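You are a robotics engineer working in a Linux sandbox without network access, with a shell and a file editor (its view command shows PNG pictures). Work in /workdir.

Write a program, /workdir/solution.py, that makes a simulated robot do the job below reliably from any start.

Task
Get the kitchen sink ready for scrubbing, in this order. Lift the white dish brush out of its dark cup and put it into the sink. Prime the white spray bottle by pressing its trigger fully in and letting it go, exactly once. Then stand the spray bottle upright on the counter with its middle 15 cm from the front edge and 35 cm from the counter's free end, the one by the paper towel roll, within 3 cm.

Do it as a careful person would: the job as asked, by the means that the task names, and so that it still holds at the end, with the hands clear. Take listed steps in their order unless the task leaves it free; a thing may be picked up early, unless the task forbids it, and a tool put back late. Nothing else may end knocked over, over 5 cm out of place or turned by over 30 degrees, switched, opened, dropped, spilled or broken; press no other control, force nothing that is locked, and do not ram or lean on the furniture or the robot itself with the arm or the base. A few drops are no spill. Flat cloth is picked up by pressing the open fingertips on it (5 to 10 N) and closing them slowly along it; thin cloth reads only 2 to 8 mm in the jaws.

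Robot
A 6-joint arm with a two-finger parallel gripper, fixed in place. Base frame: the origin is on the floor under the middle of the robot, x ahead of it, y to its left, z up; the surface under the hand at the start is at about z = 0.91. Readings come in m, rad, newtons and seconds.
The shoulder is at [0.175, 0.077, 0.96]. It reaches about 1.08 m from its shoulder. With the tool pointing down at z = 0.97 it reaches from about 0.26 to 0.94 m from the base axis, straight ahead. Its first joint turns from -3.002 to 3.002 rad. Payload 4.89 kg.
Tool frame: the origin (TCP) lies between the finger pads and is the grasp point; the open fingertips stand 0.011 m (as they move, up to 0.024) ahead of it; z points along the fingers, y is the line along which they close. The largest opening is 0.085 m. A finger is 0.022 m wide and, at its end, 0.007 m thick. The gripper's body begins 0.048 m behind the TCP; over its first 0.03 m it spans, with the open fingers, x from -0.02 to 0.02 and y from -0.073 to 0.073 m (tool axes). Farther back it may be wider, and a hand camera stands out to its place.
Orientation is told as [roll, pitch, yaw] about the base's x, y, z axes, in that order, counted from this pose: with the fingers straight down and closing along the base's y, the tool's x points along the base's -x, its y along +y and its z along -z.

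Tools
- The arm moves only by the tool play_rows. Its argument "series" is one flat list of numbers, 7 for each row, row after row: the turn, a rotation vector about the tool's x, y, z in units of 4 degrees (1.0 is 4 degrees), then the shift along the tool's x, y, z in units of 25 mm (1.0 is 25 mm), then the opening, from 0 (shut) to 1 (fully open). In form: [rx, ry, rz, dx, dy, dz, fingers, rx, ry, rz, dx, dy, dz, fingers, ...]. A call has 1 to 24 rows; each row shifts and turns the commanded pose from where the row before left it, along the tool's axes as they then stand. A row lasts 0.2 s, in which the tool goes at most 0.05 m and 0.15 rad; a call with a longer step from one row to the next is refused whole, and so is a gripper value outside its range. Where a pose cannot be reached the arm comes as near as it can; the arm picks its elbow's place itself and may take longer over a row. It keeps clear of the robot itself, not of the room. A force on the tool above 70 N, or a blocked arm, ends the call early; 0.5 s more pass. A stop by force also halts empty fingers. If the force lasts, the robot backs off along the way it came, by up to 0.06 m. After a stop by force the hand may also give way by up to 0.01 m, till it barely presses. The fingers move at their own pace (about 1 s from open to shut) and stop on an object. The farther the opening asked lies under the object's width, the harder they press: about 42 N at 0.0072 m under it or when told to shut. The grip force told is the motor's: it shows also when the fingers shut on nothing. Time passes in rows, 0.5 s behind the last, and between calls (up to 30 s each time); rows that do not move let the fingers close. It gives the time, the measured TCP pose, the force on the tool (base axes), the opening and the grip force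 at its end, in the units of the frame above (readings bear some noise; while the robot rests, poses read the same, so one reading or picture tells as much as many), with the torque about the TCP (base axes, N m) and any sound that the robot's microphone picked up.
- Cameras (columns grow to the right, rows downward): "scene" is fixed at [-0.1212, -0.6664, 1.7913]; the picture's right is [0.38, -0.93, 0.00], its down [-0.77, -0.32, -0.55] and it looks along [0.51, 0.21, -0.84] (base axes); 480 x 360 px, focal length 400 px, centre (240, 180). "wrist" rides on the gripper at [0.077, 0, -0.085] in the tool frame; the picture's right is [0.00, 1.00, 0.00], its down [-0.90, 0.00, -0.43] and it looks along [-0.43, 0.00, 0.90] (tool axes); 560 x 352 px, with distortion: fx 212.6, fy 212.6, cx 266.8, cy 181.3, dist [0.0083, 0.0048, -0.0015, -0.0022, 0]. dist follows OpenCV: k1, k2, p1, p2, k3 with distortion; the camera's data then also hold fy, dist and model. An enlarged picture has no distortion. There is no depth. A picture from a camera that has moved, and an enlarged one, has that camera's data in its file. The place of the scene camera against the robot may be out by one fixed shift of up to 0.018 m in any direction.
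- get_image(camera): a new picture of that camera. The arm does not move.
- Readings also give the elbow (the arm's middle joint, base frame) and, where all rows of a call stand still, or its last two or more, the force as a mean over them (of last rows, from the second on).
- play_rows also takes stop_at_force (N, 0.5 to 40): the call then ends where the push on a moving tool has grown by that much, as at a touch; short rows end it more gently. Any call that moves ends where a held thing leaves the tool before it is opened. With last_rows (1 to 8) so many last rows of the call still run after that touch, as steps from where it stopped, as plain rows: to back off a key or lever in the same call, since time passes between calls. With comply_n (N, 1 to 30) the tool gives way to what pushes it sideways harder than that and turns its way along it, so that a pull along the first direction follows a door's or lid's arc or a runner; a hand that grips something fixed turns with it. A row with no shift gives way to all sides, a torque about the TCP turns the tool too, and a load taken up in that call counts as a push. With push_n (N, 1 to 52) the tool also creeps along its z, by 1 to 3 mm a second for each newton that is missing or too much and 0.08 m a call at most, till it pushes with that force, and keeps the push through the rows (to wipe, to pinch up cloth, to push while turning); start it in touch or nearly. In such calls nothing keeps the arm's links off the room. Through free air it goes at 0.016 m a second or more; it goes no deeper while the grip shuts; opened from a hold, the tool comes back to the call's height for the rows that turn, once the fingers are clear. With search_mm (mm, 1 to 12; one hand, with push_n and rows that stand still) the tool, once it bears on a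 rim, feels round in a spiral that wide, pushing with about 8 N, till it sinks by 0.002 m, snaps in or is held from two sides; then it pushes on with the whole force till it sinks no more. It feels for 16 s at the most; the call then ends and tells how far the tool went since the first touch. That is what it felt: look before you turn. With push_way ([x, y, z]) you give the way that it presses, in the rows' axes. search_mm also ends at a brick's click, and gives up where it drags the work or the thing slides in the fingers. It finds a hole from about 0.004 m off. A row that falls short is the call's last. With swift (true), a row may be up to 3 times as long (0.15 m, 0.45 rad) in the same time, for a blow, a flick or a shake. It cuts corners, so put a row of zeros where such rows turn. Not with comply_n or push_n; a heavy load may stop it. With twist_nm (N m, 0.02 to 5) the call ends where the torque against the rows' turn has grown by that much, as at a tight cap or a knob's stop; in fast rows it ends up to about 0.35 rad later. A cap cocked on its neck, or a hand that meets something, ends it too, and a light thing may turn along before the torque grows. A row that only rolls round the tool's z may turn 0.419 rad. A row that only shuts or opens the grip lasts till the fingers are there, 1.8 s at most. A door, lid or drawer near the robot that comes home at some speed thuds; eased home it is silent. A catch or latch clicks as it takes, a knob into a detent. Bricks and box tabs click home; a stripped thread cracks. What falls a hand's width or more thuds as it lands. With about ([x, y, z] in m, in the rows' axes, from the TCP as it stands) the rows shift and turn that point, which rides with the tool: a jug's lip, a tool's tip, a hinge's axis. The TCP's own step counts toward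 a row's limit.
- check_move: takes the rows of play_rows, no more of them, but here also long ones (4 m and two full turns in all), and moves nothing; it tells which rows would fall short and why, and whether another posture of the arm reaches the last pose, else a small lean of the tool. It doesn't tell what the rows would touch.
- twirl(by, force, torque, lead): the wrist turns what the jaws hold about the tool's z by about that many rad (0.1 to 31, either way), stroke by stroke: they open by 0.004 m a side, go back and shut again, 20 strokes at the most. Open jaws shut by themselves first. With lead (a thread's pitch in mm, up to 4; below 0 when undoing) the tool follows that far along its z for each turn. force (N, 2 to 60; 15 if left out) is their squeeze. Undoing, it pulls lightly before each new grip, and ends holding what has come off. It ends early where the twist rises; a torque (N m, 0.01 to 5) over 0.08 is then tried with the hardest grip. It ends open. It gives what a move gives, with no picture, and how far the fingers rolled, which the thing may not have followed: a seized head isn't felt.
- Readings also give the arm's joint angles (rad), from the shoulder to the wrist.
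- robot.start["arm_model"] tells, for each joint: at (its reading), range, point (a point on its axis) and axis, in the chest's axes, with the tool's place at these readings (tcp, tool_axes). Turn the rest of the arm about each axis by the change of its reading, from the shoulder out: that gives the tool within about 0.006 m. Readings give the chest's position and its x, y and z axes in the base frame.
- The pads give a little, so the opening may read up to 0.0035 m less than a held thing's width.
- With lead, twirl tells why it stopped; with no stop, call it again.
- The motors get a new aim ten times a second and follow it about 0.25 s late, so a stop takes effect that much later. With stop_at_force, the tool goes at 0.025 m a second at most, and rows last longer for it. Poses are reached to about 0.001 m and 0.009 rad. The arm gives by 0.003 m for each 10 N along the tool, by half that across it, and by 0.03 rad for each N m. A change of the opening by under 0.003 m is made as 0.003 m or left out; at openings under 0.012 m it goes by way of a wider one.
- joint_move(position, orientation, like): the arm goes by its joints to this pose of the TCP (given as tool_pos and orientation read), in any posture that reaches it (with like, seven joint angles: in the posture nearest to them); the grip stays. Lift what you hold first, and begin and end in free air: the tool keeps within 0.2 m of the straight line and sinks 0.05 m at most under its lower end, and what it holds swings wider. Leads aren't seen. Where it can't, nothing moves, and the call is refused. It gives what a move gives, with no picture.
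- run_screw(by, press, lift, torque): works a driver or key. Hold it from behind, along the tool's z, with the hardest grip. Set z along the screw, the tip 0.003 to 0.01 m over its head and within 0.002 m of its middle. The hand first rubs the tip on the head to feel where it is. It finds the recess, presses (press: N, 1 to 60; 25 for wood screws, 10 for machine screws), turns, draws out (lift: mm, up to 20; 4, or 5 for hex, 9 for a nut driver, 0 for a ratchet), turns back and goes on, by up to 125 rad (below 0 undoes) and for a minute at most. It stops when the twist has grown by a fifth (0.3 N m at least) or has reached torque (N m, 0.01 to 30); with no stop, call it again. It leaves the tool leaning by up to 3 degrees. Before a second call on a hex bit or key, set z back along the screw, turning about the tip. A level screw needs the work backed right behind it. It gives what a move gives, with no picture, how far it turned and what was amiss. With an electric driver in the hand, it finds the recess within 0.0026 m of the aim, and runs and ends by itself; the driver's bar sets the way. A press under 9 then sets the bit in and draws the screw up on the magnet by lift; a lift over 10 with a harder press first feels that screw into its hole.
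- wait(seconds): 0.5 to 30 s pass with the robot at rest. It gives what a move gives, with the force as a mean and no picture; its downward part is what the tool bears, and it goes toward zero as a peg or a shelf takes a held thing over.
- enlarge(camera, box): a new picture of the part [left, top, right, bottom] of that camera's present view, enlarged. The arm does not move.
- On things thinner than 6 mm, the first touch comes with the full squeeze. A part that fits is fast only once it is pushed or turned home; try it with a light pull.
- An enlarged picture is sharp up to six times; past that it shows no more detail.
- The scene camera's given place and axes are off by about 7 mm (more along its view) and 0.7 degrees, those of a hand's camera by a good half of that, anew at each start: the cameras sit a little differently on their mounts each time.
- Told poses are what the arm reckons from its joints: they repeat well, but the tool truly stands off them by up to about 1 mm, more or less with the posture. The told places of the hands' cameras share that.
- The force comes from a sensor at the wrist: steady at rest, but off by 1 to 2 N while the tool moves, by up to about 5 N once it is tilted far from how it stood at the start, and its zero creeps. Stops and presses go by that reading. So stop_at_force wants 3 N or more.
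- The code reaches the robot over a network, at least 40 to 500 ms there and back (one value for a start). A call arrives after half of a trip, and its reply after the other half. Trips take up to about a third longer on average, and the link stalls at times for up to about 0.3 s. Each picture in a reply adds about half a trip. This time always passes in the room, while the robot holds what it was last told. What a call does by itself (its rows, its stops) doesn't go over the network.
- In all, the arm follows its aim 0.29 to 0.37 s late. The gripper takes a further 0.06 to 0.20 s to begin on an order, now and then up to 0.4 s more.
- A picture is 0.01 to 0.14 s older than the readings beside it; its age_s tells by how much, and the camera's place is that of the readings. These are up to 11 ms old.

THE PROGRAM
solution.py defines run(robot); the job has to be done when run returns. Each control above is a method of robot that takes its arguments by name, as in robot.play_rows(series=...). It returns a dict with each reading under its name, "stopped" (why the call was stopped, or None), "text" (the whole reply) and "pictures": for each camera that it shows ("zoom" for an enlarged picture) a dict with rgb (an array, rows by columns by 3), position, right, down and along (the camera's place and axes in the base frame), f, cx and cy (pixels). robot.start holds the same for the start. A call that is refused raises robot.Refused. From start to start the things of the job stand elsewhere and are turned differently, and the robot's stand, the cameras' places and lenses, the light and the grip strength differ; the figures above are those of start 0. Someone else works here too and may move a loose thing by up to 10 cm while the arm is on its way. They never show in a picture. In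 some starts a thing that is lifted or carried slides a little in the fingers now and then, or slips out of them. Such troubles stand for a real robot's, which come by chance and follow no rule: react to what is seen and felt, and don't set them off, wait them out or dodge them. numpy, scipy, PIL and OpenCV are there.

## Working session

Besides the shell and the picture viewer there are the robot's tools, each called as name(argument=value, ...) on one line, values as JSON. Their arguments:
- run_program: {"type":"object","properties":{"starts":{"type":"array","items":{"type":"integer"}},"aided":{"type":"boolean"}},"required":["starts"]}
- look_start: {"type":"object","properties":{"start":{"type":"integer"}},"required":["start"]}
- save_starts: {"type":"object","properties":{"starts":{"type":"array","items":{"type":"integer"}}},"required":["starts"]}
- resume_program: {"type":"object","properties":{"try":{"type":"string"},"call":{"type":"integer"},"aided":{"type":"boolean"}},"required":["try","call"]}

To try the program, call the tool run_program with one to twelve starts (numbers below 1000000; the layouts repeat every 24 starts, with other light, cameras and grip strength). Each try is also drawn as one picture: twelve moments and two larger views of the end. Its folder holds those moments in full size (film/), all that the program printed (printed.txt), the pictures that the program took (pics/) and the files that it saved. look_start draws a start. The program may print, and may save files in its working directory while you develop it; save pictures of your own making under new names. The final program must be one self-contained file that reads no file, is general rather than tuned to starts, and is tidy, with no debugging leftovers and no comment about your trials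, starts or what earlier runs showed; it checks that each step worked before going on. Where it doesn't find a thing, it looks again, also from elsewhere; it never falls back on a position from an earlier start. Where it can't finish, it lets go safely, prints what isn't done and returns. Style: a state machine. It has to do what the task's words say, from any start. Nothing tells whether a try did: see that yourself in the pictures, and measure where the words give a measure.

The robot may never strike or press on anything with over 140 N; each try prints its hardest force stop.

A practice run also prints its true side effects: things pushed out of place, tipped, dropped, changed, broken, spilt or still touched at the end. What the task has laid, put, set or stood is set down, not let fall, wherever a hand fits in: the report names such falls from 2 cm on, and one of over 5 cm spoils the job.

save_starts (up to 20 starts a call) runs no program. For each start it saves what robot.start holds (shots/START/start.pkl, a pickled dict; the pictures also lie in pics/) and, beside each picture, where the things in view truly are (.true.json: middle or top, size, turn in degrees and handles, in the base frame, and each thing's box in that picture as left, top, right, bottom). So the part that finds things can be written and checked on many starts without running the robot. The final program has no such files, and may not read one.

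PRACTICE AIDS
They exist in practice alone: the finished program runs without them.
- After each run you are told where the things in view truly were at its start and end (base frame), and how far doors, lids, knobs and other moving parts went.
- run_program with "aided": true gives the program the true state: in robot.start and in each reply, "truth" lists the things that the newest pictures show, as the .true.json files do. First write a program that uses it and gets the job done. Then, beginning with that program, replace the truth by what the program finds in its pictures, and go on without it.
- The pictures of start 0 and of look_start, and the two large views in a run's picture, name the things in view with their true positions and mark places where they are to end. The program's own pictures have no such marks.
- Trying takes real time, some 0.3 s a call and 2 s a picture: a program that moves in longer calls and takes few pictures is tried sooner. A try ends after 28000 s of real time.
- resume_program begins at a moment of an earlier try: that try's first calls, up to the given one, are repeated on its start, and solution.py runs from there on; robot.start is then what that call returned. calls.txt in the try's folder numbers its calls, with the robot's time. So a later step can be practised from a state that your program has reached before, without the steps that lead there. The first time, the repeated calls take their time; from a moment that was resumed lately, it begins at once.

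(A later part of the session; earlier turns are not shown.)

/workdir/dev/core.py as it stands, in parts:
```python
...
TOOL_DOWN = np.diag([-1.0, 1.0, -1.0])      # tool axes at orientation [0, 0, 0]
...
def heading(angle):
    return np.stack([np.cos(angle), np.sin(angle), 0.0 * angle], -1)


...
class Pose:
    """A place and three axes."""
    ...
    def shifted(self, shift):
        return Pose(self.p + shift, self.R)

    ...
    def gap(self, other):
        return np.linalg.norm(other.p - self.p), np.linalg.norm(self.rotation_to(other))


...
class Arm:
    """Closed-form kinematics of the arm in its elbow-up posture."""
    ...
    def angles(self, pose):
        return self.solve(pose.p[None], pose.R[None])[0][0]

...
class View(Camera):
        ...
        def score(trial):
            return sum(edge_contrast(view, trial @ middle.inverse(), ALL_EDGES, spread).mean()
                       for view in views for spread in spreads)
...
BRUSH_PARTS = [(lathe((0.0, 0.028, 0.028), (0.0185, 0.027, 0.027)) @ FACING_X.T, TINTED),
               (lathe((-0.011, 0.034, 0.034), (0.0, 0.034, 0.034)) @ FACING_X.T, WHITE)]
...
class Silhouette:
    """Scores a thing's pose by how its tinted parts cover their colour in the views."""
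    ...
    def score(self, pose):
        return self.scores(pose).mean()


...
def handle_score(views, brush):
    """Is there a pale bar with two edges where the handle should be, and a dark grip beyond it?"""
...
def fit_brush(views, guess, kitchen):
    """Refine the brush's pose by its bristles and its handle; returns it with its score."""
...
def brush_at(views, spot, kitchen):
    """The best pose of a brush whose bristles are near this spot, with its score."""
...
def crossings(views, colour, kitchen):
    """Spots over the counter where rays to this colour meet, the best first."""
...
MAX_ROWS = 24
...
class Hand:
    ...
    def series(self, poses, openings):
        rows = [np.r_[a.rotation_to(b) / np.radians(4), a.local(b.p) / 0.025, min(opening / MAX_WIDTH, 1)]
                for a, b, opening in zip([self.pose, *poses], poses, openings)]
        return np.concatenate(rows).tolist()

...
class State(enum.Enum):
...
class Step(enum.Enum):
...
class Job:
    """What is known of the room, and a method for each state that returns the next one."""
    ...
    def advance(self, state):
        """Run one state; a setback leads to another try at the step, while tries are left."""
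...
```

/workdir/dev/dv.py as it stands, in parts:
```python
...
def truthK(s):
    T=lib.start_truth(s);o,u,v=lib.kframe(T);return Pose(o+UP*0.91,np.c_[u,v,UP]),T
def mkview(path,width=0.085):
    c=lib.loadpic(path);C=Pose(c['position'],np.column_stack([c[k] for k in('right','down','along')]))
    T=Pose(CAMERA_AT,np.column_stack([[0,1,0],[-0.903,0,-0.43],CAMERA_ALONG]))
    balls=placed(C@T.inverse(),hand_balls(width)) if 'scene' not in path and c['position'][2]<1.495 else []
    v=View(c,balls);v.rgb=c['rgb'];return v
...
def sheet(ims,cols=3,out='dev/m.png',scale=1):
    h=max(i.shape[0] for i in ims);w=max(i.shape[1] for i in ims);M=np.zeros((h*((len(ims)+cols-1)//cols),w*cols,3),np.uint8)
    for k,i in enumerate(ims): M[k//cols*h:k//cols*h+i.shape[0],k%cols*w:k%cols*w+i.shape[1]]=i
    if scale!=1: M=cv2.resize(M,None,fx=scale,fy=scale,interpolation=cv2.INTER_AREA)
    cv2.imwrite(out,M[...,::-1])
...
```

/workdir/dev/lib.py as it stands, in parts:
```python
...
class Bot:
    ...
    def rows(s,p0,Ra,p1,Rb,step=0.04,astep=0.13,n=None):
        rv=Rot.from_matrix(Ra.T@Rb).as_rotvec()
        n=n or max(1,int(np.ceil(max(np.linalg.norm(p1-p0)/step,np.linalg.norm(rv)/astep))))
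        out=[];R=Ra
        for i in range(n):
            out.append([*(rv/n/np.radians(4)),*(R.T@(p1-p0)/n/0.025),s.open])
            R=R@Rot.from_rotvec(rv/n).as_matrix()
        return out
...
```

run_program(starts=[100,101,102,103,104,105,106,107,108,109,110,111])

```text
start 100: the program ran to its end; ended at 141 s after 76 calls; force stops 0; side effects: none; picture: runs/034_start100/film.png
truly, at the start (base frame, m): dish brush middle [0.394, -0.613, 1.044], turned -146.0 degrees; kitchen sink middle [0.131, -0.831, 0.826], turned -45.0 degrees; spray bottle trigger middle [0.434, -0.401, 1.135], turned to -0.0 degrees (shut 0.0, open 20.0); spray bottle middle [0.459, -0.375, 1.045], turned 45.0 degrees; kitchen counter top [0.396, -0.382, 0.91], turned -45.0 degrees
truly, at the end (base frame, m): dish brush middle [0.205, -0.747, 0.771], turned -108.0 degrees; kitchen sink middle [0.131, -0.831, 0.826], turned -45.0 degrees; spray bottle trigger middle [0.278, -0.505, 1.135], turned to -0.0 degrees (shut 0.0, open 20.0); spray bottle middle [0.304, -0.479, 1.045], turned 46.0 degrees; kitchen counter top [0.396, -0.382, 0.91], turned -45.0 degrees; cinnamon jar middle [0.544, -0.677, 1.25], turned -145.0 degrees
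truly, parts that move: spray bottle trigger turns from 0 (shut) to 20 (open) degrees: -0 at the start, -0 to 20 on the way, -0 at the end; faucet spout turns from -35 (shut) to 35 (open) degrees: 0 at the start, 0 to 0 on the way, 0 at the end; faucet lever turns from 0 (shut) to 30 (open) degrees: -0 at the start, -0 to -0 on the way, -0 at the end
The trigger went fully in; clicks heard: 1.
The brush lies in the sink and the spray bottle stands in its place.

start 101: the program ran to its end; ended at 134 s after 77 calls; force stops 0; side effects: none; picture: runs/034_start101/film.png
truly, at the start (base frame, m): dish brush middle [0.712, -0.155, 1.044], turned -101.0 degrees; kitchen sink middle [0.68, -0.495, 0.826], turned 0.0 degrees; spray bottle trigger middle [0.584, 0.008, 1.135], turned to -0.0 degrees (shut 0.0, open 20.0); spray bottle middle [0.584, 0.044, 1.045], turned 90.0 degrees; kitchen counter top [0.55, 0.01, 0.91], turned 0.0 degrees; dish soap bottle middle [0.789, -0.02, 1.035], turned -30.0 degrees; paper towel roll middle [0.768, 0.121, 1.058], turned 0.0 degrees; cinnamon jar middle [0.863, -0.094, 1.25], turned -100.0 degrees; turmeric jar middle [0.863, -0.028, 1.25], turned -111.0 degrees; brush cup middle [0.756, -0.143, 0.96], turned 0.0 degrees; thyme jar middle [0.863, -0.16, 1.25], turned -58.0 degrees; oregano jar middle [0.863, 0.038, 1.25], turned -121.0 degrees; chili jar middle [0.863, -0.226, 1.25], turned -103.0 degrees; cumin jar middle [0.863, 0.104, 1.25], turned -88.0 degrees; paper towel stand middle [0.766, 0.12, 1.075], turned -160.0 degrees; ginger jar middle [0.863, -0.292, 1.25], turned -123.0 degrees
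truly, at the end (base frame, m): dish brush middle [0.721, -0.493, 0.771], turned -134.0 degrees; kitchen sink middle [0.68, -0.495, 0.826], turned 0.0 degrees; spray bottle trigger middle [0.551, -0.163, 1.135], turned to -0.0 degrees (shut 0.0, open 20.0); spray bottle middle [0.552, -0.127, 1.045], turned 89.0 degrees; kitchen counter top [0.55, 0.01, 0.91], turned 0.0 degrees; cinnamon jar middle [0.863, -0.094, 1.25], turned -100.0 degrees
truly, parts that move: spray bottle trigger turns from 0 (shut) to 20 (open) degrees: -0 at the start, -0 to 20 on the way, -0 at the end; faucet spout turns from -35 (shut) to 35 (open) degrees: 0 at the start, 0 to 0 on the way, 0 at the end; faucet lever turns from 0 (shut) to 30 (open) degrees: -0 at the start, -0 to -0 on the way, -0 at the end; top counter drawer slides from 0 (shut) to 359 (open) mm: 0 at the start, 0 to 0 on the way, 0 at the end; left sink door turns from 0 (shut) to 90 (open) degrees: 0 at the start, 0 to 0 on the way, 0 at the end
The trigger went fully in; clicks heard: 1.
The brush lies in the sink and the spray bottle stands in its place.

start 102: the program ran to its end; ended at 218 s after 129 calls; force stops 0; side effects: none; picture: runs/034_start102/film.png
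truly, at the start (base frame, m): dish brush middle [0.429, -0.577, 1.044], turned -146.0 degrees; kitchen sink middle [0.166, -0.795, 0.826], turned -45.0 degrees; spray bottle trigger middle [0.408, -0.347, 1.135], turned to -0.0 degrees (shut 0.0, open 20.0); spray bottle middle [0.434, -0.321, 1.045], turned 45.0 degrees; kitchen counter top [0.431, -0.346, 0.91], turned -45.0 degrees
truly, at the end (base frame, m): dish brush middle [0.2, -0.82, 0.771], turned -180.0 degrees; kitchen sink middle [0.166, -0.795, 0.826], turned -45.0 degrees; spray bottle trigger middle [0.313, -0.468, 1.135], turned to -0.0 degrees (shut 0.0, open 20.0); spray bottle middle [0.339, -0.441, 1.045], turned 46.0 degrees; kitchen counter top [0.431, -0.346, 0.91], turned -45.0 degrees; cinnamon jar middle [0.579, -0.642, 1.25], turned -145.0 degrees; turmeric jar middle [0.626, -0.595, 1.25], turned -156.0 degrees
truly, parts that move: spray bottle trigger turns from 0 (shut) to 20 (open) degrees: -0 at the start, -0 to 20 on the way, -0 at the end; faucet spout turns from -35 (shut) to 35 (open) degrees: 0 at the start, 0 to 0 on the way, 0 at the end; faucet lever turns from 0 (shut) to 30 (open) degrees: -0 at the start, -0 to -0 on the way, -0 at the end; top counter drawer slides from 0 (shut) to 359 (open) mm: 0 at the start, 0 to 0 on the way, 0 at the end; left sink door turns from 0 (shut) to 90 (open) degrees: 0 at the start, 0 to 0 on the way, 0 at the end
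The trigger went fully in; clicks heard: 1.
While standing the spray bottle in its place: stopped in row 3: the force on the tool changed by as much as was asked; the commanded pose now lies on the row's line, as far along as the tool got
While standing the spray bottle in its place: stopped in row 4: the force on the tool changed by as much as was asked; the commanded pose now lies on the row's line, as far along as the tool got
The brush lies in the sink and the spray bottle stands in its place.

start 103: the program ran to its end; ended at 140 s after 76 calls; force stops 0; side effects: none; picture: runs/034_start103/film.png
truly, at the start (base frame, m): dish brush middle [0.429, -0.577, 1.044], turned -146.0 degrees; kitchen sink middle [0.166, -0.795, 0.826], turned -45.0 degrees; spray bottle trigger middle [0.413, -0.347, 1.135], turned to -0.0 degrees (shut 0.0, open 20.0); spray bottle middle [0.439, -0.321, 1.045], turned 45.0 degrees; kitchen counter top [0.431, -0.346, 0.91], turned -45.0 degrees
truly, at the end (base frame, m): dish brush middle [0.194, -0.819, 0.771], turned -179.0 degrees; kitchen sink middle [0.166, -0.795, 0.826], turned -45.0 degrees; spray bottle trigger middle [0.313, -0.466, 1.135], turned to -0.0 degrees (shut 0.0, open 20.0); spray bottle middle [0.339, -0.441, 1.045], turned 45.0 degrees; kitchen counter top [0.431, -0.346, 0.91], turned -45.0 degrees; cinnamon jar middle [0.579, -0.642, 1.25], turned -145.0 degrees
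truly, parts that move: spray bottle trigger turns from 0 (shut) to 20 (open) degrees: -0 at the start, -0 to 20 on the way, -0 at the end; faucet spout turns from -35 (shut) to 35 (open) degrees: 0 at the start, 0 to 0 on the way, 0 at the end; faucet lever turns from 0 (shut) to 30 (open) degrees: -0 at the start, -0 to -0 on the way, -0 at the end
The trigger went fully in; clicks heard: 1.
The brush lies in the sink and the spray bottle stands in its place.

start 104: the program ran to its end; ended at 252 s after 113 calls; force stops 0; side effects: none; picture: runs/034_start104/film.png
truly, at the start (base frame, m): dish brush middle [0.43, -0.577, 1.044], turned -146.0 degrees; kitchen sink middle [0.166, -0.795, 0.826], turned -45.0 degrees; spray bottle trigger middle [0.467, -0.394, 1.135], turned to -0.0 degrees (shut 0.0, open 20.0); spray bottle middle [0.493, -0.369, 1.045], turned 45.0 degrees; kitchen counter top [0.431, -0.346, 0.91], turned -45.0 degrees; faucet spout middle [0.251, -0.876, 1.049], turned to 0.0 degrees (shut -35.0, open 35.0); nutmeg jar middle [0.393, -0.828, 1.25], turned -134.0 degrees; basil jar middle [0.346, -0.875, 1.249], turned -166.0 degrees; ginger jar middle [0.44, -0.781, 1.25], turned -168.0 degrees; brush cup middle [0.469, -0.6, 0.96], turned -45.0 degrees; cloves jar middle [0.3, -0.921, 1.25], turned -106.0 degrees; chili jar middle [0.486, -0.735, 1.25], turned -148.0 degrees
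truly, at the end (base frame, m): dish brush middle [0.263, -0.692, 0.771], turned -120.0 degrees; kitchen sink middle [0.166, -0.795, 0.826], turned -45.0 degrees; spray bottle trigger middle [0.313, -0.469, 1.135], turned to -0.0 degrees (shut 0.0, open 20.0); spray bottle middle [0.338, -0.443, 1.045], turned 45.0 degrees; kitchen counter top [0.431, -0.346, 0.91], turned -45.0 degrees
truly, parts that move: spray bottle trigger turns from 0 (shut) to 20 (open) degrees: -0 at the start, -0 to 20 on the way, -0 at the end; faucet spout turns from -35 (shut) to 35 (open) degrees: 0 at the start, 0 to 0 on the way, 0 at the end
While putting the brush into the sink: the brush isn't where it was
While putting the brush into the sink: the brush isn't where it was
The trigger went fully in; clicks heard: 1.
The brush lies in the sink and the spray bottle stands in its place.

start 105: the program ran to its end; ended at 149 s after 78 calls; force stops 0; side effects: none; picture: runs/034_start105/film.png
truly, at the start (base frame, m): dish brush middle [0.712, -0.105, 1.044], turned -101.0 degrees; kitchen sink middle [0.68, -0.445, 0.826], turned 0.0 degrees; spray bottle trigger middle [0.447, 0.054, 1.135], turned to -0.0 degrees (shut 0.0, open 20.0); spray bottle middle [0.447, 0.09, 1.045], turned 90.0 degrees; kitchen counter top [0.55, 0.06, 0.91], turned 0.0 degrees; faucet spout middle [0.797, -0.442, 1.049], turned to 0.0 degrees (shut -35.0, open 35.0); nutmeg jar middle [0.863, -0.308, 1.25], turned -89.0 degrees; basil jar middle [0.863, -0.374, 1.249], turned -121.0 degrees; basil jar lid middle [0.863, -0.374, 1.291], turned -121.0 degrees; ginger jar middle [0.863, -0.242, 1.25], turned -123.0 degrees; cloves jar middle [0.863, -0.44, 1.25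], turned -61.0 degrees; chili jar middle [0.863, -0.176, 1.25], turned -103.0 degrees; garlic jar middle [0.863, -0.506, 1.249], turned -64.0 degrees
truly, at the end (base frame, m): dish brush middle [0.737, -0.436, 0.771], turned -166.0 degrees; kitchen sink middle [0.68, -0.445, 0.826], turned 0.0 degrees; spray bottle trigger middle [0.547, -0.116, 1.135], turned to -0.0 degrees (shut 0.0, open 20.0); spray bottle middle [0.551, -0.079, 1.045], turned 85.0 degrees; kitchen counter top [0.55, 0.06, 0.91], turned 0.0 degrees; cinnamon jar middle [0.863, -0.044, 1.25], turned -100.0 degrees
truly, parts that move: spray bottle trigger turns from 0 (shut) to 20 (open) degrees: -0 at the start, -0 to 20 on the way, -0 at the end; faucet spout turns from -35 (shut) to 35 (open) degrees: 0 at the start, 0 to 0 on the way, 0 at the end; faucet lever turns from 0 (shut) to 30 (open) degrees: -0 at the start, -0 to -0 on the way, -0 at the end; top counter drawer slides from 0 (shut) to 359 (open) mm: 0 at the start, 0 to 0 on the way, 0 at the end
The trigger went fully in; clicks heard: 1.
The brush lies in the sink and the spray bottle stands in its place.

start 106: the program ran to its end; ended at 155 s after 76 calls; force stops 0; side effects: none; picture: runs/034_start106/film.png
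truly, at the start (base frame, m): dish brush middle [0.394, -0.613, 1.044], turned -146.0 degrees; kitchen sink middle [0.131, -0.831, 0.826], turned -45.0 degrees; spray bottle trigger middle [0.364, -0.333, 1.135], turned to -0.0 degrees (shut 0.0, open 20.0); spray bottle middle [0.39, -0.307, 1.045], turned 45.0 degrees; kitchen counter top [0.396, -0.382, 0.91], turned -45.0 degrees; paper towel roll middle [0.629, -0.457, 1.058], turned -45.0 degrees; cumin jar middle [0.684, -0.537, 1.25], turned -133.0 degrees; paprika jar middle [0.731, -0.49, 1.25], turned -97.0 degrees; oregano jar middle [0.638, -0.583, 1.25], turned -166.0 degrees; turmeric jar middle [0.591, -0.63, 1.25], turned -156.0 degrees; dish soap bottle middle [0.543, -0.572, 1.035], turned -75.0 degrees; cinnamon jar middle [0.544, -0.677, 1.25], turned -145.0 degrees; paper towel stand middle [0.627, -0.456, 1.075], turned 155.0 degrees; thyme jar middle [0.498, -0.723, 1.25], turned -103.0 degrees; brush cup middle [0.434, -0.635, 0.96], turned -45.0 degrees
truly, at the end (base frame, m): dish brush middle [0.162, -0.86, 0.771], turned -179.0 degrees; kitchen sink middle [0.131, -0.831, 0.826], turned -45.0 degrees; spray bottle trigger middle [0.28, -0.502, 1.135], turned to -0.0 degrees (shut 0.0, open 20.0); spray bottle middle [0.305, -0.476, 1.045], turned 47.0 degrees; kitchen counter top [0.396, -0.382, 0.91], turned -45.0 degrees
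truly, parts that move: spray bottle trigger turns from 0 (shut) to 20 (open) degrees: -0 at the start, -0 to 20 on the way, -0 at the end; faucet spout turns from -35 (shut) to 35 (open) degrees: 0 at the start, 0 to 0 on the way, 0 at the end; faucet lever turns from 0 (shut) to 30 (open) degrees: -0 at the start, -0 to -0 on the way, -0 at the end; top counter drawer slides from 0 (shut) to 359 (open) mm: 0 at the start, 0 to 0 on the way, 0 at the end
The trigger went fully in; clicks heard: 1.
The brush lies in the sink and the spray bottle stands in its place.

start 107: the program ran to its end; ended at 182 s after 102 calls; force stops 0; side effects: none; picture: runs/034_start107/film.png
truly, at the start (base frame, m): dish brush middle [0.359, -0.648, 1.044], turned -146.0 degrees; kitchen sink middle [0.096, -0.866, 0.826], turned -45.0 degrees; spray bottle trigger middle [0.39, -0.433, 1.135], turned to -0.0 degrees (shut 0.0, open 20.0); spray bottle middle [0.416, -0.407, 1.045], turned 45.0 degrees; kitchen counter top [0.361, -0.417, 0.91], turned -45.0 degrees; dish soap bottle middle [0.508, -0.607, 1.035], turned -75.0 degrees; cinnamon jar middle [0.509, -0.712, 1.25], turned -145.0 degrees; thyme jar middle [0.462, -0.759, 1.25], turned -103.0 degrees; turmeric jar middle [0.556, -0.665, 1.25], turned -156.0 degrees; brush cup middle [0.399, -0.671, 0.96], turned -45.0 degrees; paper towel roll middle [0.594, -0.493, 1.058], turned -45.0 degrees; chili jar middle [0.416, -0.805, 1.25], turned -148.0 degrees; oregano jar middle [0.602, -0.619, 1.25], turned -166.0 degrees
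truly, at the end (base frame, m): dish brush middle [0.145, -0.896, 0.771], turned 149.0 degrees; kitchen sink middle [0.096, -0.866, 0.826], turned -45.0 degrees; spray bottle trigger middle [0.244, -0.54, 1.135], turned to -0.0 degrees (shut 0.0, open 20.0); spray bottle middle [0.268, -0.513, 1.045], turned 47.0 degrees; kitchen counter top [0.361, -0.417, 0.91], turned -45.0 degrees; cinnamon jar middle [0.509, -0.712, 1.25], turned -145.0 degrees; turmeric jar middle [0.556, -0.665, 1.25], turned -156.0 degrees; thyme jar middle [0.462, -0.759, 1.25], turned -103.0 degrees
truly, parts that move: spray bottle trigger turns from 0 (shut) to 20 (open) degrees: -0 at the start, -0 to 20 on the way, -0 at the end; faucet spout turns from -35 (shut) to 35 (open) degrees: 0 at the start, 0 to 0 on the way, 0 at the end; faucet lever turns from 0 (shut) to 30 (open) degrees: -0 at the start, -0 to -0 on the way, -0 at the end; top counter drawer slides from 0 (shut) to 359 (open) mm: 0 at the start, 0 to 0 on the way, 0 at the end
The trigger went fully in; clicks heard: 1.
While standing the spray bottle in its place: stopped in row 14: the force on the tool changed by as much as was asked; the commanded pose now lies on the row's line, as far along as the tool got
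The brush lies in the sink and the spray bottle stands in its place.

start 108: the program ran to its end; ended at 152 s after 76 calls; force stops 0; side effects: none; picture: runs/034_start108/film.png
truly, at the start (base frame, m): dish brush middle [0.359, -0.648, 1.044], turned -146.0 degrees; kitchen sink middle [0.096, -0.866, 0.826], turned -45.0 degrees; spray bottle trigger middle [0.402, -0.447, 1.135], turned to -0.0 degrees (shut 0.0, open 20.0); spray bottle middle [0.428, -0.421, 1.045], turned 45.0 degrees; kitchen counter top [0.361, -0.417, 0.91], turned -45.0 degrees; chili jar middle [0.416, -0.805, 1.25], turned -148.0 degrees; ginger jar middle [0.369, -0.852, 1.25], turned -168.0 degrees; thyme jar middle [0.462, -0.759, 1.25], turned -103.0 degrees; nutmeg jar middle [0.322, -0.899, 1.25], turned -134.0 degrees; cinnamon jar middle [0.509, -0.712, 1.25], turned -145.0 degrees; brush cup middle [0.399, -0.671, 0.96], turned -45.0 degrees; basil jar middle [0.276, -0.945, 1.249], turned -166.0 degrees; basil jar lid middle [0.276, -0.945, 1.291], turned -166.0 degrees; turmeric jar middle [0.556, -0.665, 1.25], turned -156.0 degrees; dish soap bottle middle [0.508, -0.607, 1.035], turned -75.0 degrees; faucet spout middle [0.18, -0.947, 1.049], turned to 0.0 degrees (shut -35.0, open 35.0)
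truly, at the end (base frame, m): dish brush middle [0.139, -0.899, 0.771], turned 149.0 degrees; kitchen sink middle [0.096, -0.866, 0.826], turned -45.0 degrees; spray bottle trigger middle [0.239, -0.546, 1.135], turned to -0.0 degrees (shut 0.0, open 20.0); spray bottle middle [0.264, -0.52, 1.045], turned 47.0 degrees; kitchen counter top [0.361, -0.417, 0.91], turned -45.0 degrees; cinnamon jar middle [0.509, -0.712, 1.25], turned -145.0 degrees; turmeric jar middle [0.556, -0.665, 1.25], turned -156.0 degrees; paper towel roll middle [0.594, -0.493, 1.058], turned -45.0 degrees; dish soap bottle middle [0.508, -0.607, 1.035], turned -75.0 degrees; thyme jar middle [0.462, -0.759, 1.25], turned -103.0 degrees
truly, parts that move: spray bottle trigger turns from 0 (shut) to 20 (open) degrees: -0 at the start, -0 to 20 on the way, -0 at the end; faucet spout turns from -35 (shut) to 35 (open) degrees: 0 at the start, 0 to 0 on the way, 0 at the end; faucet lever turns from 0 (shut) to 30 (open) degrees: -0 at the start, -0 to -0 on the way, -0 at the end
The trigger went fully in; clicks heard: 1.
The brush lies in the sink and the spray bottle stands in its place.

start 109: the program ran to its end; ended at 140 s after 76 calls; force stops 0; side effects: none; picture: runs/034_start109/film.png
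truly, at the start (base frame, m): dish brush middle [0.324, -0.613, 1.044], turned -146.0 degrees; kitchen sink middle [0.06, -0.831, 0.826], turned -45.0 degrees; spray bottle trigger middle [0.325, -0.395, 1.135], turned to -0.0 degrees (shut 0.0, open 20.0); spray bottle middle [0.351, -0.369, 1.045], turned 45.0 degrees; kitchen counter top [0.325, -0.382, 0.91], turned -45.0 degrees; paper towel roll middle [0.559, -0.457, 1.058], turned -45.0 degrees; paprika jar middle [0.66, -0.49, 1.25], turned -97.0 degrees; cumin jar middle [0.613, -0.537, 1.25], turned -133.0 degrees; oregano jar middle [0.567, -0.583, 1.25], turned -166.0 degrees; turmeric jar middle [0.52, -0.63, 1.25], turned -156.0 degrees; paper towel stand middle [0.556, -0.456, 1.075], turned 155.0 degrees; dish soap bottle middle [0.473, -0.572, 1.035], turned -75.0 degrees; cinnamon jar middle [0.474, -0.677, 1.25], turned -145.0 degrees; thyme jar middle [0.427, -0.723, 1.25], turned -103.0 degrees; brush cup middle [0.363, -0.635, 0.96], turned -45.0 degrees
truly, at the end (base frame, m): dish brush middle [0.087, -0.844, 0.771], turned -179.0 degrees; kitchen sink middle [0.06, -0.831, 0.826], turned -45.0 degrees; spray bottle trigger middle [0.209, -0.496, 1.135], turned to -0.0 degrees (shut 0.0, open 20.0); spray bottle middle [0.234, -0.469, 1.045], turned 46.0 degrees; kitchen counter top [0.325, -0.382, 0.91], turned -45.0 degrees
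truly, parts that move: spray bottle trigger turns from 0 (shut) to 20 (open) degrees: -0 at the start, -0 to 20 on the way, -0 at the end; faucet spout turns from -35 (shut) to 35 (open) degrees: 0 at the start, 0 to 0 on the way, 0 at the end; faucet lever turns from 0 (shut) to 30 (open) degrees: -0 at the start, -0 to -0 on the way, -0 at the end
The trigger went fully in; clicks heard: 1.
The brush lies in the sink and the spray bottle stands in its place.

start 110: the program ran to its end; ended at 147 s after 185 calls; force stops 0; side effects: none; picture: runs/034_start110/film.png
truly, at the start (base frame, m): dish brush middle [0.359, -0.648, 1.044], turned -146.0 degrees; kitchen sink middle [0.096, -0.866, 0.826], turned -45.0 degrees; spray bottle trigger middle [0.366, -0.402, 1.135], turned to -0.0 degrees (shut 0.0, open 20.0); spray bottle middle [0.392, -0.376, 1.045], turned 45.0 degrees; kitchen counter top [0.361, -0.417, 0.91], turned -45.0 degrees
truly, at the end (base frame, m): dish brush middle [0.051, -0.817, 0.771], turned 121.0 degrees; kitchen sink middle [0.096, -0.866, 0.826], turned -45.0 degrees; spray bottle trigger middle [0.24, -0.542, 1.135], turned to -0.0 degrees (shut 0.0, open 20.0); spray bottle middle [0.266, -0.516, 1.045], turned 46.0 degrees; kitchen counter top [0.361, -0.417, 0.91], turned -45.0 degrees; cinnamon jar middle [0.509, -0.712, 1.25], turned -145.0 degrees; turmeric jar middle [0.556, -0.665, 1.25], turned -156.0 degrees; thyme jar middle [0.462, -0.759, 1.25], turned -103.0 degrees; oregano jar middle [0.602, -0.619, 1.25], turned -166.0 degrees; paper towel roll middle [0.594, -0.493, 1.058], turned -45.0 degrees; dish soap bottle middle [0.508, -0.607, 1.035], turned -75.0 degrees
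truly, parts that move: spray bottle trigger turns from 0 (shut) to 20 (open) degrees: -0 at the start, -0 to 20 on the way, -0 at the end; faucet spout turns from -35 (shut) to 35 (open) degrees: 0 at the start, 0 to 0 on the way, 0 at the end; faucet lever turns from 0 (shut) to 30 (open) degrees: -0 at the start, -0 to -0 on the way, -0 at the end; top counter drawer slides from 0 (shut) to 359 (open) mm: 0 at the start, 0 to 0 on the way, 0 at the end
While finding the counter: no clear way
While finding the counter: no clear way
While finding the counter: no clear way
While finding the counter: no clear way
The trigger went fully in; clicks heard: 1.
The brush lies in the sink and the spray bottle stands in its place.

start 111: the program ran to its end; ended at 224 s after 125 calls; force stops 0; side effects: none; picture: runs/034_start111/film.png
truly, at the start (base frame, m): dish brush middle [0.43, -0.577, 1.044], turned -146.0 degrees; kitchen sink middle [0.166, -0.795, 0.826], turned -45.0 degrees; spray bottle trigger middle [0.464, -0.356, 1.135], turned to -0.0 degrees (shut 0.0, open 20.0); spray bottle middle [0.49, -0.33, 1.045], turned 45.0 degrees; kitchen counter top [0.431, -0.346, 0.91], turned -45.0 degrees
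truly, at the end (base frame, m): dish brush middle [0.215, -0.781, 0.771], turned 179.0 degrees; kitchen sink middle [0.166, -0.795, 0.826], turned -45.0 degrees; spray bottle trigger middle [0.31, -0.472, 1.135], turned to -0.0 degrees (shut 0.0, open 20.0); spray bottle middle [0.336, -0.446, 1.045], turned 45.0 degrees; kitchen counter top [0.431, -0.346, 0.91], turned -45.0 degrees
truly, parts that move: spray bottle trigger turns from 0 (shut) to 20 (open) degrees: -0 at the start, -0 to 20 on the way, -0 at the end; faucet spout turns from -35 (shut) to 35 (open) degrees: 0 at the start, 0 to 0 on the way, 0 at the end; faucet lever turns from 0 (shut) to 30 (open) degrees: -0 at the start, -0 to -0 on the way, -0 at the end; top counter drawer slides from 0 (shut) to 359 (open) mm: 0 at the start, 0 to 0 on the way, 0 at the end; left sink door turns from 0 (shut) to 90 (open) degrees: 0 at the start, 0 to 0 on the way, 0 at the end
While putting the brush into the sink: the brush isn't where it was
While putting the brush into the sink: stopped in row 16: the held thing left the tool; the commanded pose is now the measured one
The trigger went fully in; clicks heard: 1.
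The brush lies in the sink and the spray bottle stands in its place.
```

View /workdir/runs/034_start111/film.png

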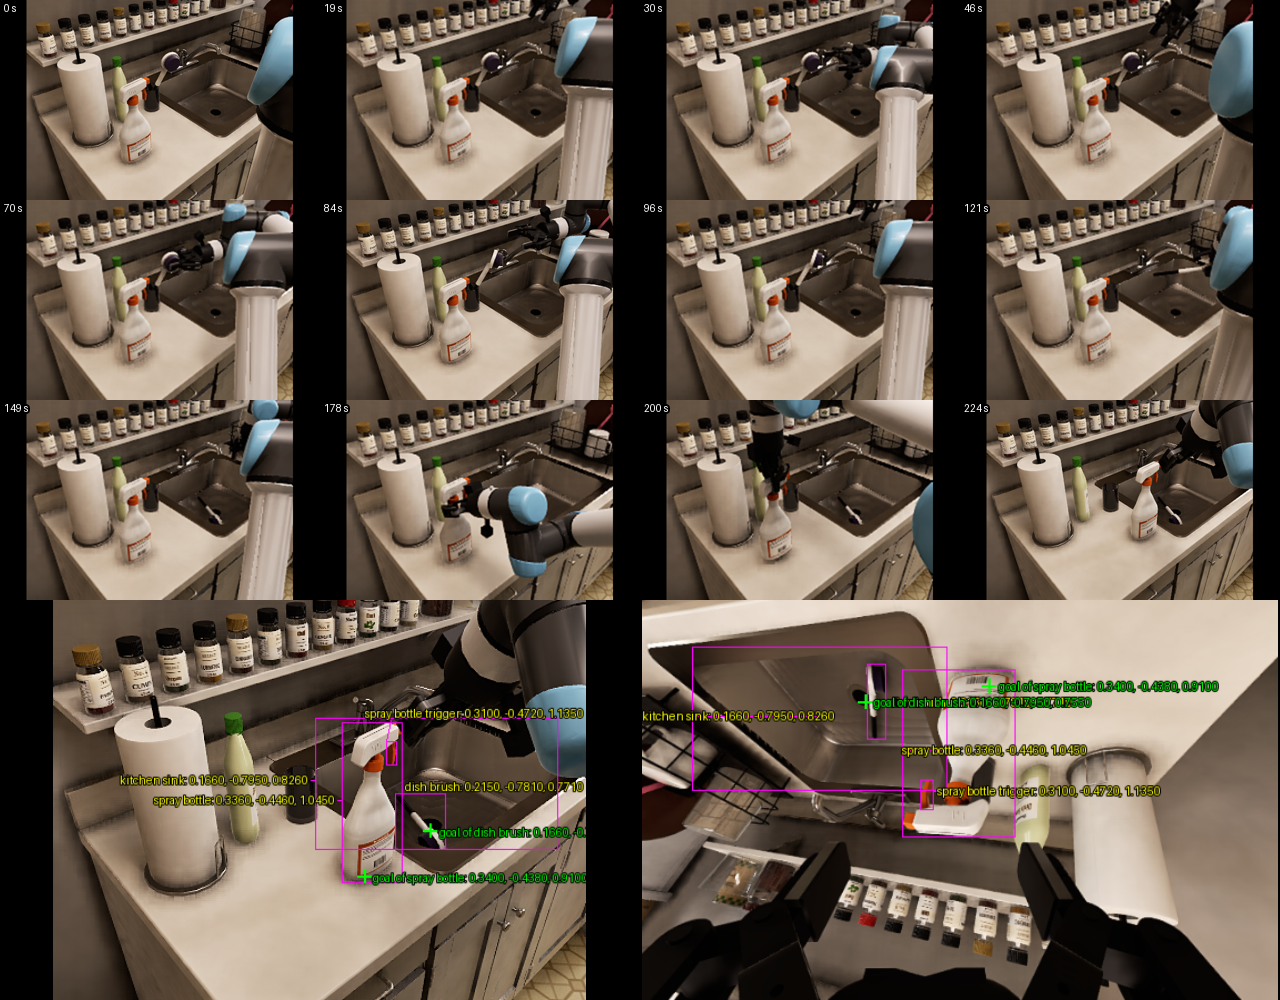

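```bash
cd /workdir; for s in 104 111; do echo; echo $s; head -75 runs/034_start$s/calls.txt | awk '{printf "%s:%s%s ", $1,$2,substr($4,1,1)}'; echo; ls runs/034_start$s/pics | grep png | tr '\n' ' '; done; python3 - <<'EOF'
import cv2,glob,numpy as np,sys
sys.path.insert(0,'/workdir/dev')
from dv import sheet
ims=[]
for s in (104,111):
    fs=sorted(glob.glob(f'/workdir/runs/034_start{s}/pics/*zoom.png'))[:10]
    for f in fs:
        im=cv2.imread(f);cv2.putText(im,f'{s} {f[-12:-9]}',(5,30),0,1,(0,255,0),2);ims.append(im[...,::-1])
sheet(ims,5,'/workdir/dev/m.png',0.5)
EOF
```

```text
104
1:2.1c 2:5.2p 3:5.6g 4:6.3c 5:7.9p 6:8.3g 7:9.3c 8:12.5p 9:12.8e 10:13.5c 11:16.4p 12:16.8e 13:19.8c 14:25.6p 15:30.5p 16:30.9e 17:35.9p 18:36.3e 19:38.5p 20:38.9c 21:42.0p 22:42.4g 23:43.0g 24:44.3c 25:50.2p 26:54.0p 27:54.4e 28:55.2c 29:58.6p 30:59.0e 31:61.9c 32:67.8p 33:72.6p 34:73.0e 35:77.9p 36:78.3e 37:80.5p 38:80.9c 39:84.0p 40:84.3g 41:84.9g 42:86.2c 43:92.1p 44:96.1p 45:96.5e 46:97.3c 47:100.9p 48:101.2e 49:104.2c 50:110.1p 51:115.1p 52:115.5e 53:120.3p 54:120.7e 55:124.9p 56:130.8p 57:132.5p 58:134.1c 59:139.9p 60:143.3p 61:146.8p 62:150.3p 63:154.0p 64:154.4c 65:157.4p 66:159.1p 67:159.7c 68:162.4p 69:162.7e 70:163.4c 71:168.9p 72:169.2e 73:172.2c 74:175.8p 75:176.2e 
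000_scene.png 000_wrist.png 004_wrist.png 007_wrist.png 011_zoom.png 014_zoom.png 020_zoom.png 024_zoom.png 029_scene.png 030_wrist.png 035_zoom.png 039_zoom.png 044_zoom.png 047_zoom.png 053_scene.png 054_wrist.png 059_zoom.png 063_zoom.png 069_zoom.png 072_zoom.png 091_zoom.png 095_zoom.png 098_zoom.png 102_zoom.png 105_zoom.png 107_zoom.png 110_zoom.png 117_zoom.png 121_zoom.png 124_zoom.png 126_zoom.png 139_zoom.png 142_zoom.png 
111
1:1.9c 2:2.1c 3:2.2c 4:2.5c 5:2.7c 6:2.8c 7:3.1c 8:3.2c 9:3.4c 10:3.6c 11:3.8c 12:4.0c 13:6.8p 14:7.0g 15:7.3c 16:8.9p 17:9.1g 18:9.8c 19:12.8p 20:12.9e 21:13.3c 22:16.2p 23:16.4e 24:18.9c 25:24.5p 26:29.5p 27:29.6e 28:34.4p 29:34.5e 30:36.4p 31:36.5c 32:39.3p 33:39.5g 34:39.8g 35:40.8c 36:46.3p 37:49.7p 38:49.9e 39:50.3c 40:53.9p 41:54.1e 42:56.5c 43:61.9p 44:62.0e 45:66.5p 46:66.7e 47:70.2p 48:73.8p 49:75.3p 50:79.3p 51:79.5c 52:82.3p 53:83.7p 54:83.8g 55:84.1g 56:84.9c 57:89.1p 58:89.2e 59:89.7c 60:93.5p 61:93.7e 62:95.9c 63:100.3p 64:100.5e 65:104.9p 66:105.1e 67:108.6p 68:114.2p 69:115.6c 70:121.1p 71:125.7p 72:128.9p 73:132.0p 74:134.6p 75:134.8c 
000_scene.png 000_wrist.png 015_wrist.png 018_wrist.png 022_zoom.png 025_zoom.png 031_zoom.png 034_zoom.png 039_scene.png 040_wrist.png 045_zoom.png 049_zoom.png 053_zoom.png 055_zoom.png 066_scene.png 067_wrist.png 071_zoom.png 074_zoom.png 078_zoom.png 081_zoom.png 099_zoom.png 104_zoom.png 108_zoom.png 111_zoom.png 114_zoom.png 117_zoom.png 119_zoom.png 126_zoom.png 130_zoom.png 133_zoom.png 135_zoom.png 148_zoom.png 152_zoom.png 
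```

View /workdir/dev/m.png

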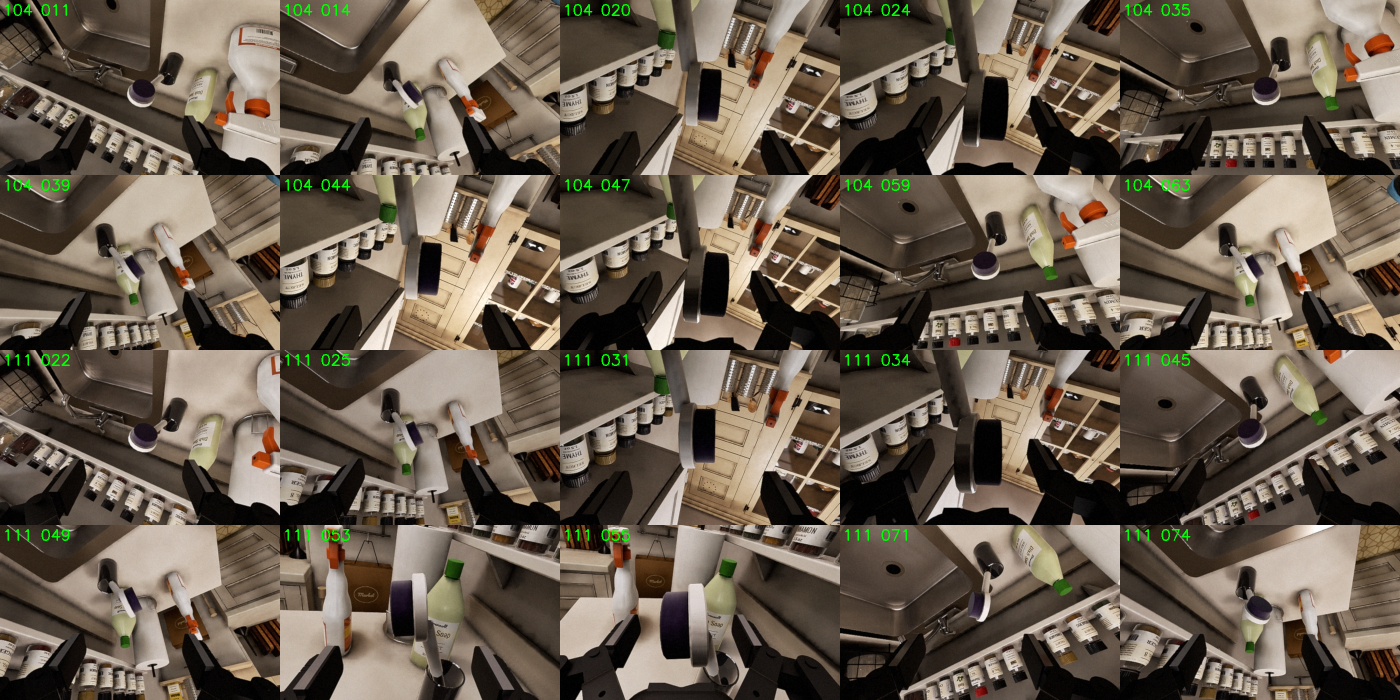

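```bash
cd /workdir && cat > /tmp/t4.py <<'EOF'
import sys,glob,json;sys.path.insert(0,'/workdir/dev')
from dv import *
for s in range(100,112):
    d=f'/workdir/runs/034_start{s}';K,T=truthK(s%24)
    z=sorted(glob.glob(d+'/pics/*zoom.png'));vs=[mkview(f[:-4]) for f in z[:4]]
    b,sc=brush_at(vs[:2],crossings(vs[:2],'purple',K)[0],K);out=[]
    for v in vs[2:]:
        b2,_=fit_brush([*vs[:2],v],b,K)
        S=lambda b:max(Silhouette([v],BRUSH_PARTS,'purple',b.p,0.06,np.inf).score(b),0)
        H=lambda b:handle_score([v],b)
        neg=[b2.shifted(0.04*heading(a)) for a in np.arange(8)*np.pi/4]
        out.append(f'S {S(b2):.2f} H {H(b2):.2f} gap {b2.gap(b)[0]*1000:.1f} neg S {np.round(sorted(map(S,neg))[-3:],2)} H {max(map(H,neg)):.2f}')
    print(s,round(sc,2),' | '.join(out),np.round(json.load(open(d+'/pics/000_scene.json'))['position'],2))
EOF
python3 /tmp/t4.py; head -130 runs/034_start110/calls.txt | awk '{printf "%s", substr($4,1,1)}'
```

```text
100 1.63 S 0.79 H 0.44 gap 1.9 neg S [0.   0.21 0.25] H 0.46 | S 0.58 H 0.42 gap 1.3 neg S [0.03 0.23 0.35] H 0.46 [-0.18 -1.07  1.5 ]
101 1.46 S 0.90 H 0.66 gap 5.2 neg S [0.07 0.19 0.26] H 0.61 | S 0.85 H 0.42 gap 3.3 neg S [0.09 0.17 0.22] H 0.60 [ 0.58 -0.85  1.56]
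102 1.55 S 0.40 H 0.53 gap 2.3 neg S [0.02 0.08 0.78] H 0.52 | S 0.37 H 0.36 gap 4.3 neg S [0.04 0.1  0.66] H 0.51 [ 0.97 -0.25  1.6 ]
103 1.56 S 0.42 H 0.75 gap 0.8 neg S [0.14 0.21 0.25] H 0.58 | S 0.75 H 0.42 gap 4.4 neg S [0.14 0.17 0.3 ] H 0.50 [-0.16 -1.    1.54]
104 1.5 S 0.73 H 0.43 gap 4.0 neg S [0.02 0.11 0.19] H 0.43 | S 0.50 H 0.30 gap 0.0 neg S [0.17 0.24 0.26] H 0.44 [-0.48 -1.1   2.32]
105 1.46 S 0.82 H 0.59 gap 2.6 neg S [0.04 0.06 0.14] H 0.59 | S 0.85 H 0.52 gap 2.4 neg S [0.1  0.11 0.11] H 0.39 [ 0.6  -0.69  1.72]
106 1.64 S 0.68 H 0.73 gap 1.1 neg S [0.05 0.16 0.34] H 0.52 | S 0.73 H 0.45 gap 1.0 neg S [0.08 0.13 0.32] H 0.41 [-0.3  -0.76  1.68]
107 1.52 S 0.85 H 0.58 gap 0.8 neg S [0.02 0.07 0.12] H 0.59 | S 0.86 H 0.48 gap 0.9 neg S [0.08 0.09 0.09] H 0.30 [-0.37 -0.73  1.63]
108 1.51 S 0.86 H 0.58 gap 0.9 neg S [0.02 0.06 0.14] H 0.65 | S 0.86 H 0.52 gap 0.4 neg S [0.07 0.08 0.1 ] H 0.42 [-0.27 -0.97  1.6 ]
109 1.56 S 0.85 H 0.67 gap 10.1 neg S [0.1  0.18 0.35] H 0.49 | S 0.76 H 0.61 gap 7.2 neg S [0.1  0.27 0.3 ] H 0.47 [-0.2  -0.93  1.69]
110 1.63 S 0.80 H 0.45 gap 1.0 neg S [0.04 0.18 0.3 ] H 0.47 | S 0.69 H 0.48 gap 0.0 neg S [0.09 0.19 0.26] H 0.49 [-0.38 -0.79  1.6 ]
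111 1.63 S 0.67 H 0.43 gap 1.2 neg S [0.11 0.13 0.14] H 0.42 | S 0.42 H 0.29 gap 0.0 neg S [0.18 0.21 0.31] H 0.42 [0.38 0.27 1.54]
ccccccccccccccccccccccccccccccccccccccccccccccccccccccccccccccccccccccccccccccccccccccccccccccccccccccccccccccpgcpgcpecpecpepepppc
```

save_starts(starts=[110,111])

```text
shots/110: start.pkl, pics/000_scene.true.json, pics/000_wrist.true.json
shots/111: start.pkl, pics/000_scene.true.json, pics/000_wrist.true.json
```

```bash
cd /workdir && python3 - <<'EOF'
import sys,pickle,numpy as np
sys.path.insert(0,'dev')
from dv import *
for s in (14,110,15,111,0,1,2,5,16):
    st=pickle.load(open(f'shots/{s}/start.pkl','rb'));arm=Arm(st)
    P=Pose(st['tool_pos'],Rotation.from_euler('xyz',st['orientation']).as_matrix()@TOOL_DOWN)
    print(s,st['tool_pos'],st['joint angles'],np.round(arm.angles(P),2),np.round(st['pictures']['scene']['position'],2),np.round(arm.foot,3))
import cv2
sheet([cv2.imread(f'shots/{s}/pics/000_scene.png')[...,::-1] for s in (14,110,15,111)],4,'dev/m.png',0.7)
EOF
(cat dev/core.py; cat <<'EOF'
def run(robot):
    job=Job(robot);hand=job.hand;n=[0]
    def cf(way):
        picks = np.linspace(0, len(way[0]) - 1, MAX_ROWS + 1).astype(int)[1:]
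        poses = [Pose(way[0][i], way[1][i]) for i in picks]
        t=robot.check_move(series=hand.series(poses, [hand.opening] * len(poses)))['text']
        if 'fall short' in t:
            import re
            r=int(re.search(r'\(row (\d+)',t).group(1));rows=re.search(r'row ([\d, ]+)\(',t).group(1).split(',')
            n[0]+=1
            if n[0]%3==0 and n[0]<50: print(r,len(rows),rows[-1],t[t.index('(row')+8:][:50],np.round(job.arm.angles(poses[r-1]),2),np.round(job.arm.angles(poses[-1]),2))
        return 'fall short' not in t
    hand.can_follow=cf
    job.advance(State.SURVEY);job.advance(State.SURVEY) if Step.COUNTER in job.to_do else 0
EOF
) > solution.py
```

```text
14 [0.5096, -0.2337, 1.2114] [-0.747, 0.007, 0.0, 1.389, 1.396, 1.571, -0.749] [-0.75  0.01  1.39  1.4   1.57 -0.75] [-0.35 -0.86  1.56] [ 0.06 -0.    0.96]
110 [-0.0182, -0.4739, 1.2216] [-2.018, -0.054, 0.0, 1.422, 1.368, 1.571, -2.018] [-2.02 -0.05  1.42  1.37  1.57 -2.02] [-0.38 -0.79  1.6 ] [0.06 0.   0.96]
15 [0.2061, -0.4269, 1.2479] [-1.541, -0.108, 0.0, 1.4, 1.292, 1.573, -1.545] [-1.54 -0.11  1.4   1.29  1.57 -1.54] [-0.15 -1.03  1.5 ] [0.06 0.   0.96]
111 [0.0083, -0.4742, 1.2207] [-1.963, -0.061, 0.0, 1.429, 1.368, 1.571, -1.965] [-1.96 -0.06  1.43  1.37  1.57 -1.97] [0.38 0.27 1.54] [0.06 0.   0.96]
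0 [0.4293, -0.3095, 1.2579] [-0.979, -0.028, 0.0, 1.302, 1.272, 1.571, -0.979] [-0.98 -0.03  1.3   1.27  1.57 -0.98] [-0.12 -0.67  1.79] [0.06 0.   0.96]
1 [-0.0431, -0.5589, 1.156] [-1.99, 0.143, 0.0, 1.384, 1.529, 1.573, -1.991] [-1.99  0.14  1.38  1.53  1.57 -1.99] [-0.26 -0.88  1.63] [0.06 0.   0.96]
2 [0.215, -0.3236, 1.2741] [-1.506, -0.307, 0.0, 1.482, 1.175, 1.571, -1.506] [-1.51 -0.31  1.48  1.17  1.57 -1.51] [-0.5  -0.56  2.  ] [ 0.06 -0.    0.96]
5 [0.4493, -0.1527, 1.2572] [-0.7, -0.183, 0.0, 1.44, 1.258, 1.571, -0.702] [-0.7  -0.18  1.44  1.26  1.57 -0.7 ] [0.17 0.48 1.51] [0.06 0.   0.96]
16 [-0.0441, -0.5586, 1.2254] [-1.993, 0.166, 0.0, 1.178, 1.344, 1.571, -1.995] [-1.99  0.17  1.18  1.34  1.57 -1.99] [-0.22 -1.    1.56] [ 0.06 -0.    0.96]
```

run_program(starts=[110], aided=true)

```text
start 110: the program ran to its end; ended at 8 s after 48 calls; force stops 0; side effects: none; picture: runs/036_start110/film.png
truly, at the start (base frame, m): dish brush middle [0.359, -0.648, 1.044], turned -146.0 degrees; kitchen sink middle [0.096, -0.866, 0.826], turned -45.0 degrees; spray bottle trigger middle [0.366, -0.402, 1.135], turned to -0.0 degrees (shut 0.0, open 20.0); spray bottle middle [0.392, -0.376, 1.045], turned 45.0 degrees; kitchen counter top [0.361, -0.417, 0.91], turned -45.0 degrees
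truly, at the end (base frame, m): dish brush middle [0.359, -0.648, 1.044], turned -146.0 degrees; kitchen sink middle [0.096, -0.866, 0.826], turned -45.0 degrees; spray bottle trigger middle [0.366, -0.402, 1.135], turned to -0.0 degrees (shut 0.0, open 20.0); spray bottle middle [0.392, -0.376, 1.045], turned 45.0 degrees; kitchen counter top [0.361, -0.417, 0.91], turned -45.0 degrees
truly, parts that move: spray bottle trigger turns from 0 (shut) to 20 (open) degrees: -0 at the start, -0 to -0 on the way, -0 at the end
2 22  23  the arm would meet the robot's body; short by 0.01 [-1.97 -0.04  1.39  1.34  1.59 -1.93] [-1.33  0.07  0.97  0.98  1.79 -0.8 ]
2 23  24  the arm would meet the robot's body; short by 0.01 [-1.97 -0.04  1.39  1.34  1.59 -1.93] [-1.33  0.07  0.97  0.98  1.79 -0.8 ]
2 23  24  the arm would meet the robot's body; short by 0.01 [-1.96 -0.04  1.38  1.34  1.59 -1.96] [-1.26  0.13  0.91  1.03  1.89 -1.18]
2 22  24  the arm would meet the robot's body; short by 0.01 [-1.96 -0.04  1.39  1.34  1.59 -1.96] [-1.26  0.13  0.91  1.03  1.89 -1.18]
2 23  24  the arm would meet the robot's body; short by 0.01 [-1.96 -0.07  1.43  1.37  1.6  -1.97] [-1.06 -0.29  1.51  1.45  2.06 -1.22]
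2 23  24  the arm would meet the robot's body; short by 0.01 [-1.96 -0.07  1.43  1.37  1.6  -1.97] [-1.06 -0.29  1.51  1.45  2.06 -1.22]
2 22  24  the arm would meet the robot's body; short by 0.01 [-1.96 -0.06  1.41  1.38  1.6  -2.03] [-1.23 -0.08  1.25  1.49  1.9  -2.15]
2 22  24  the arm would meet the robot's body; short by 0.01 [-1.96 -0.06  1.41  1.38  1.59 -2.03] [-1.23 -0.08  1.25  1.49  1.9  -2.15]
While finding the counter: no clear way
2 22  24  the arm would meet the robot's body; short by 0.01 [-1.96 -0.07  1.42  1.37  1.6  -1.98] [-1.25 -0.21  1.38  1.42  1.91 -1.53]
2 22  24  the arm would meet the robot's body; short by 0.01 [-1.96 -0.07  1.42  1.37  1.6  -1.98] [-1.25 -0.21  1.38  1.42  1.91 -1.53]
2 22  24  the arm would meet the robot's body; short by 0.01 [-1.96 -0.08  1.44  1.4   1.59 -2.03] [-1.27 -0.43  1.68  1.79  1.86 -2.21]
2 22  24  the arm would meet the robot's body; short by 0.01 [-1.96 -0.09  1.44  1.4   1.59 -2.03] [-1.27 -0.43  1.68  1.79  1.86 -2.21]
2 23  24  the arm would meet the robot's body; short by 0.01 [-1.93 -0.06  1.42  1.37  1.62 -1.96] [-0.96 -0.15  1.37  1.36  2.15 -1.27]
2 22  24  the arm would meet the robot's body; short by 0.01 [-1.93 -0.06  1.42  1.37  1.62 -1.95] [-0.96 -0.15  1.37  1.36  2.15 -1.27]
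2 22  23  the arm would meet the robot's body; short by 0.00 [-1.96 -0.09  1.45  1.41  1.6  -2.03] [-1.08 -0.62  1.93  2.    2.01 -2.2 ]
2 22  24  the arm would meet the robot's body; short by 0.00 [-1.96 -0.09  1.45  1.41  1.6  -2.03] [-1.08 -0.62  1.93  2.    2.01 -2.2 ]
While finding the counter: no clear way
```

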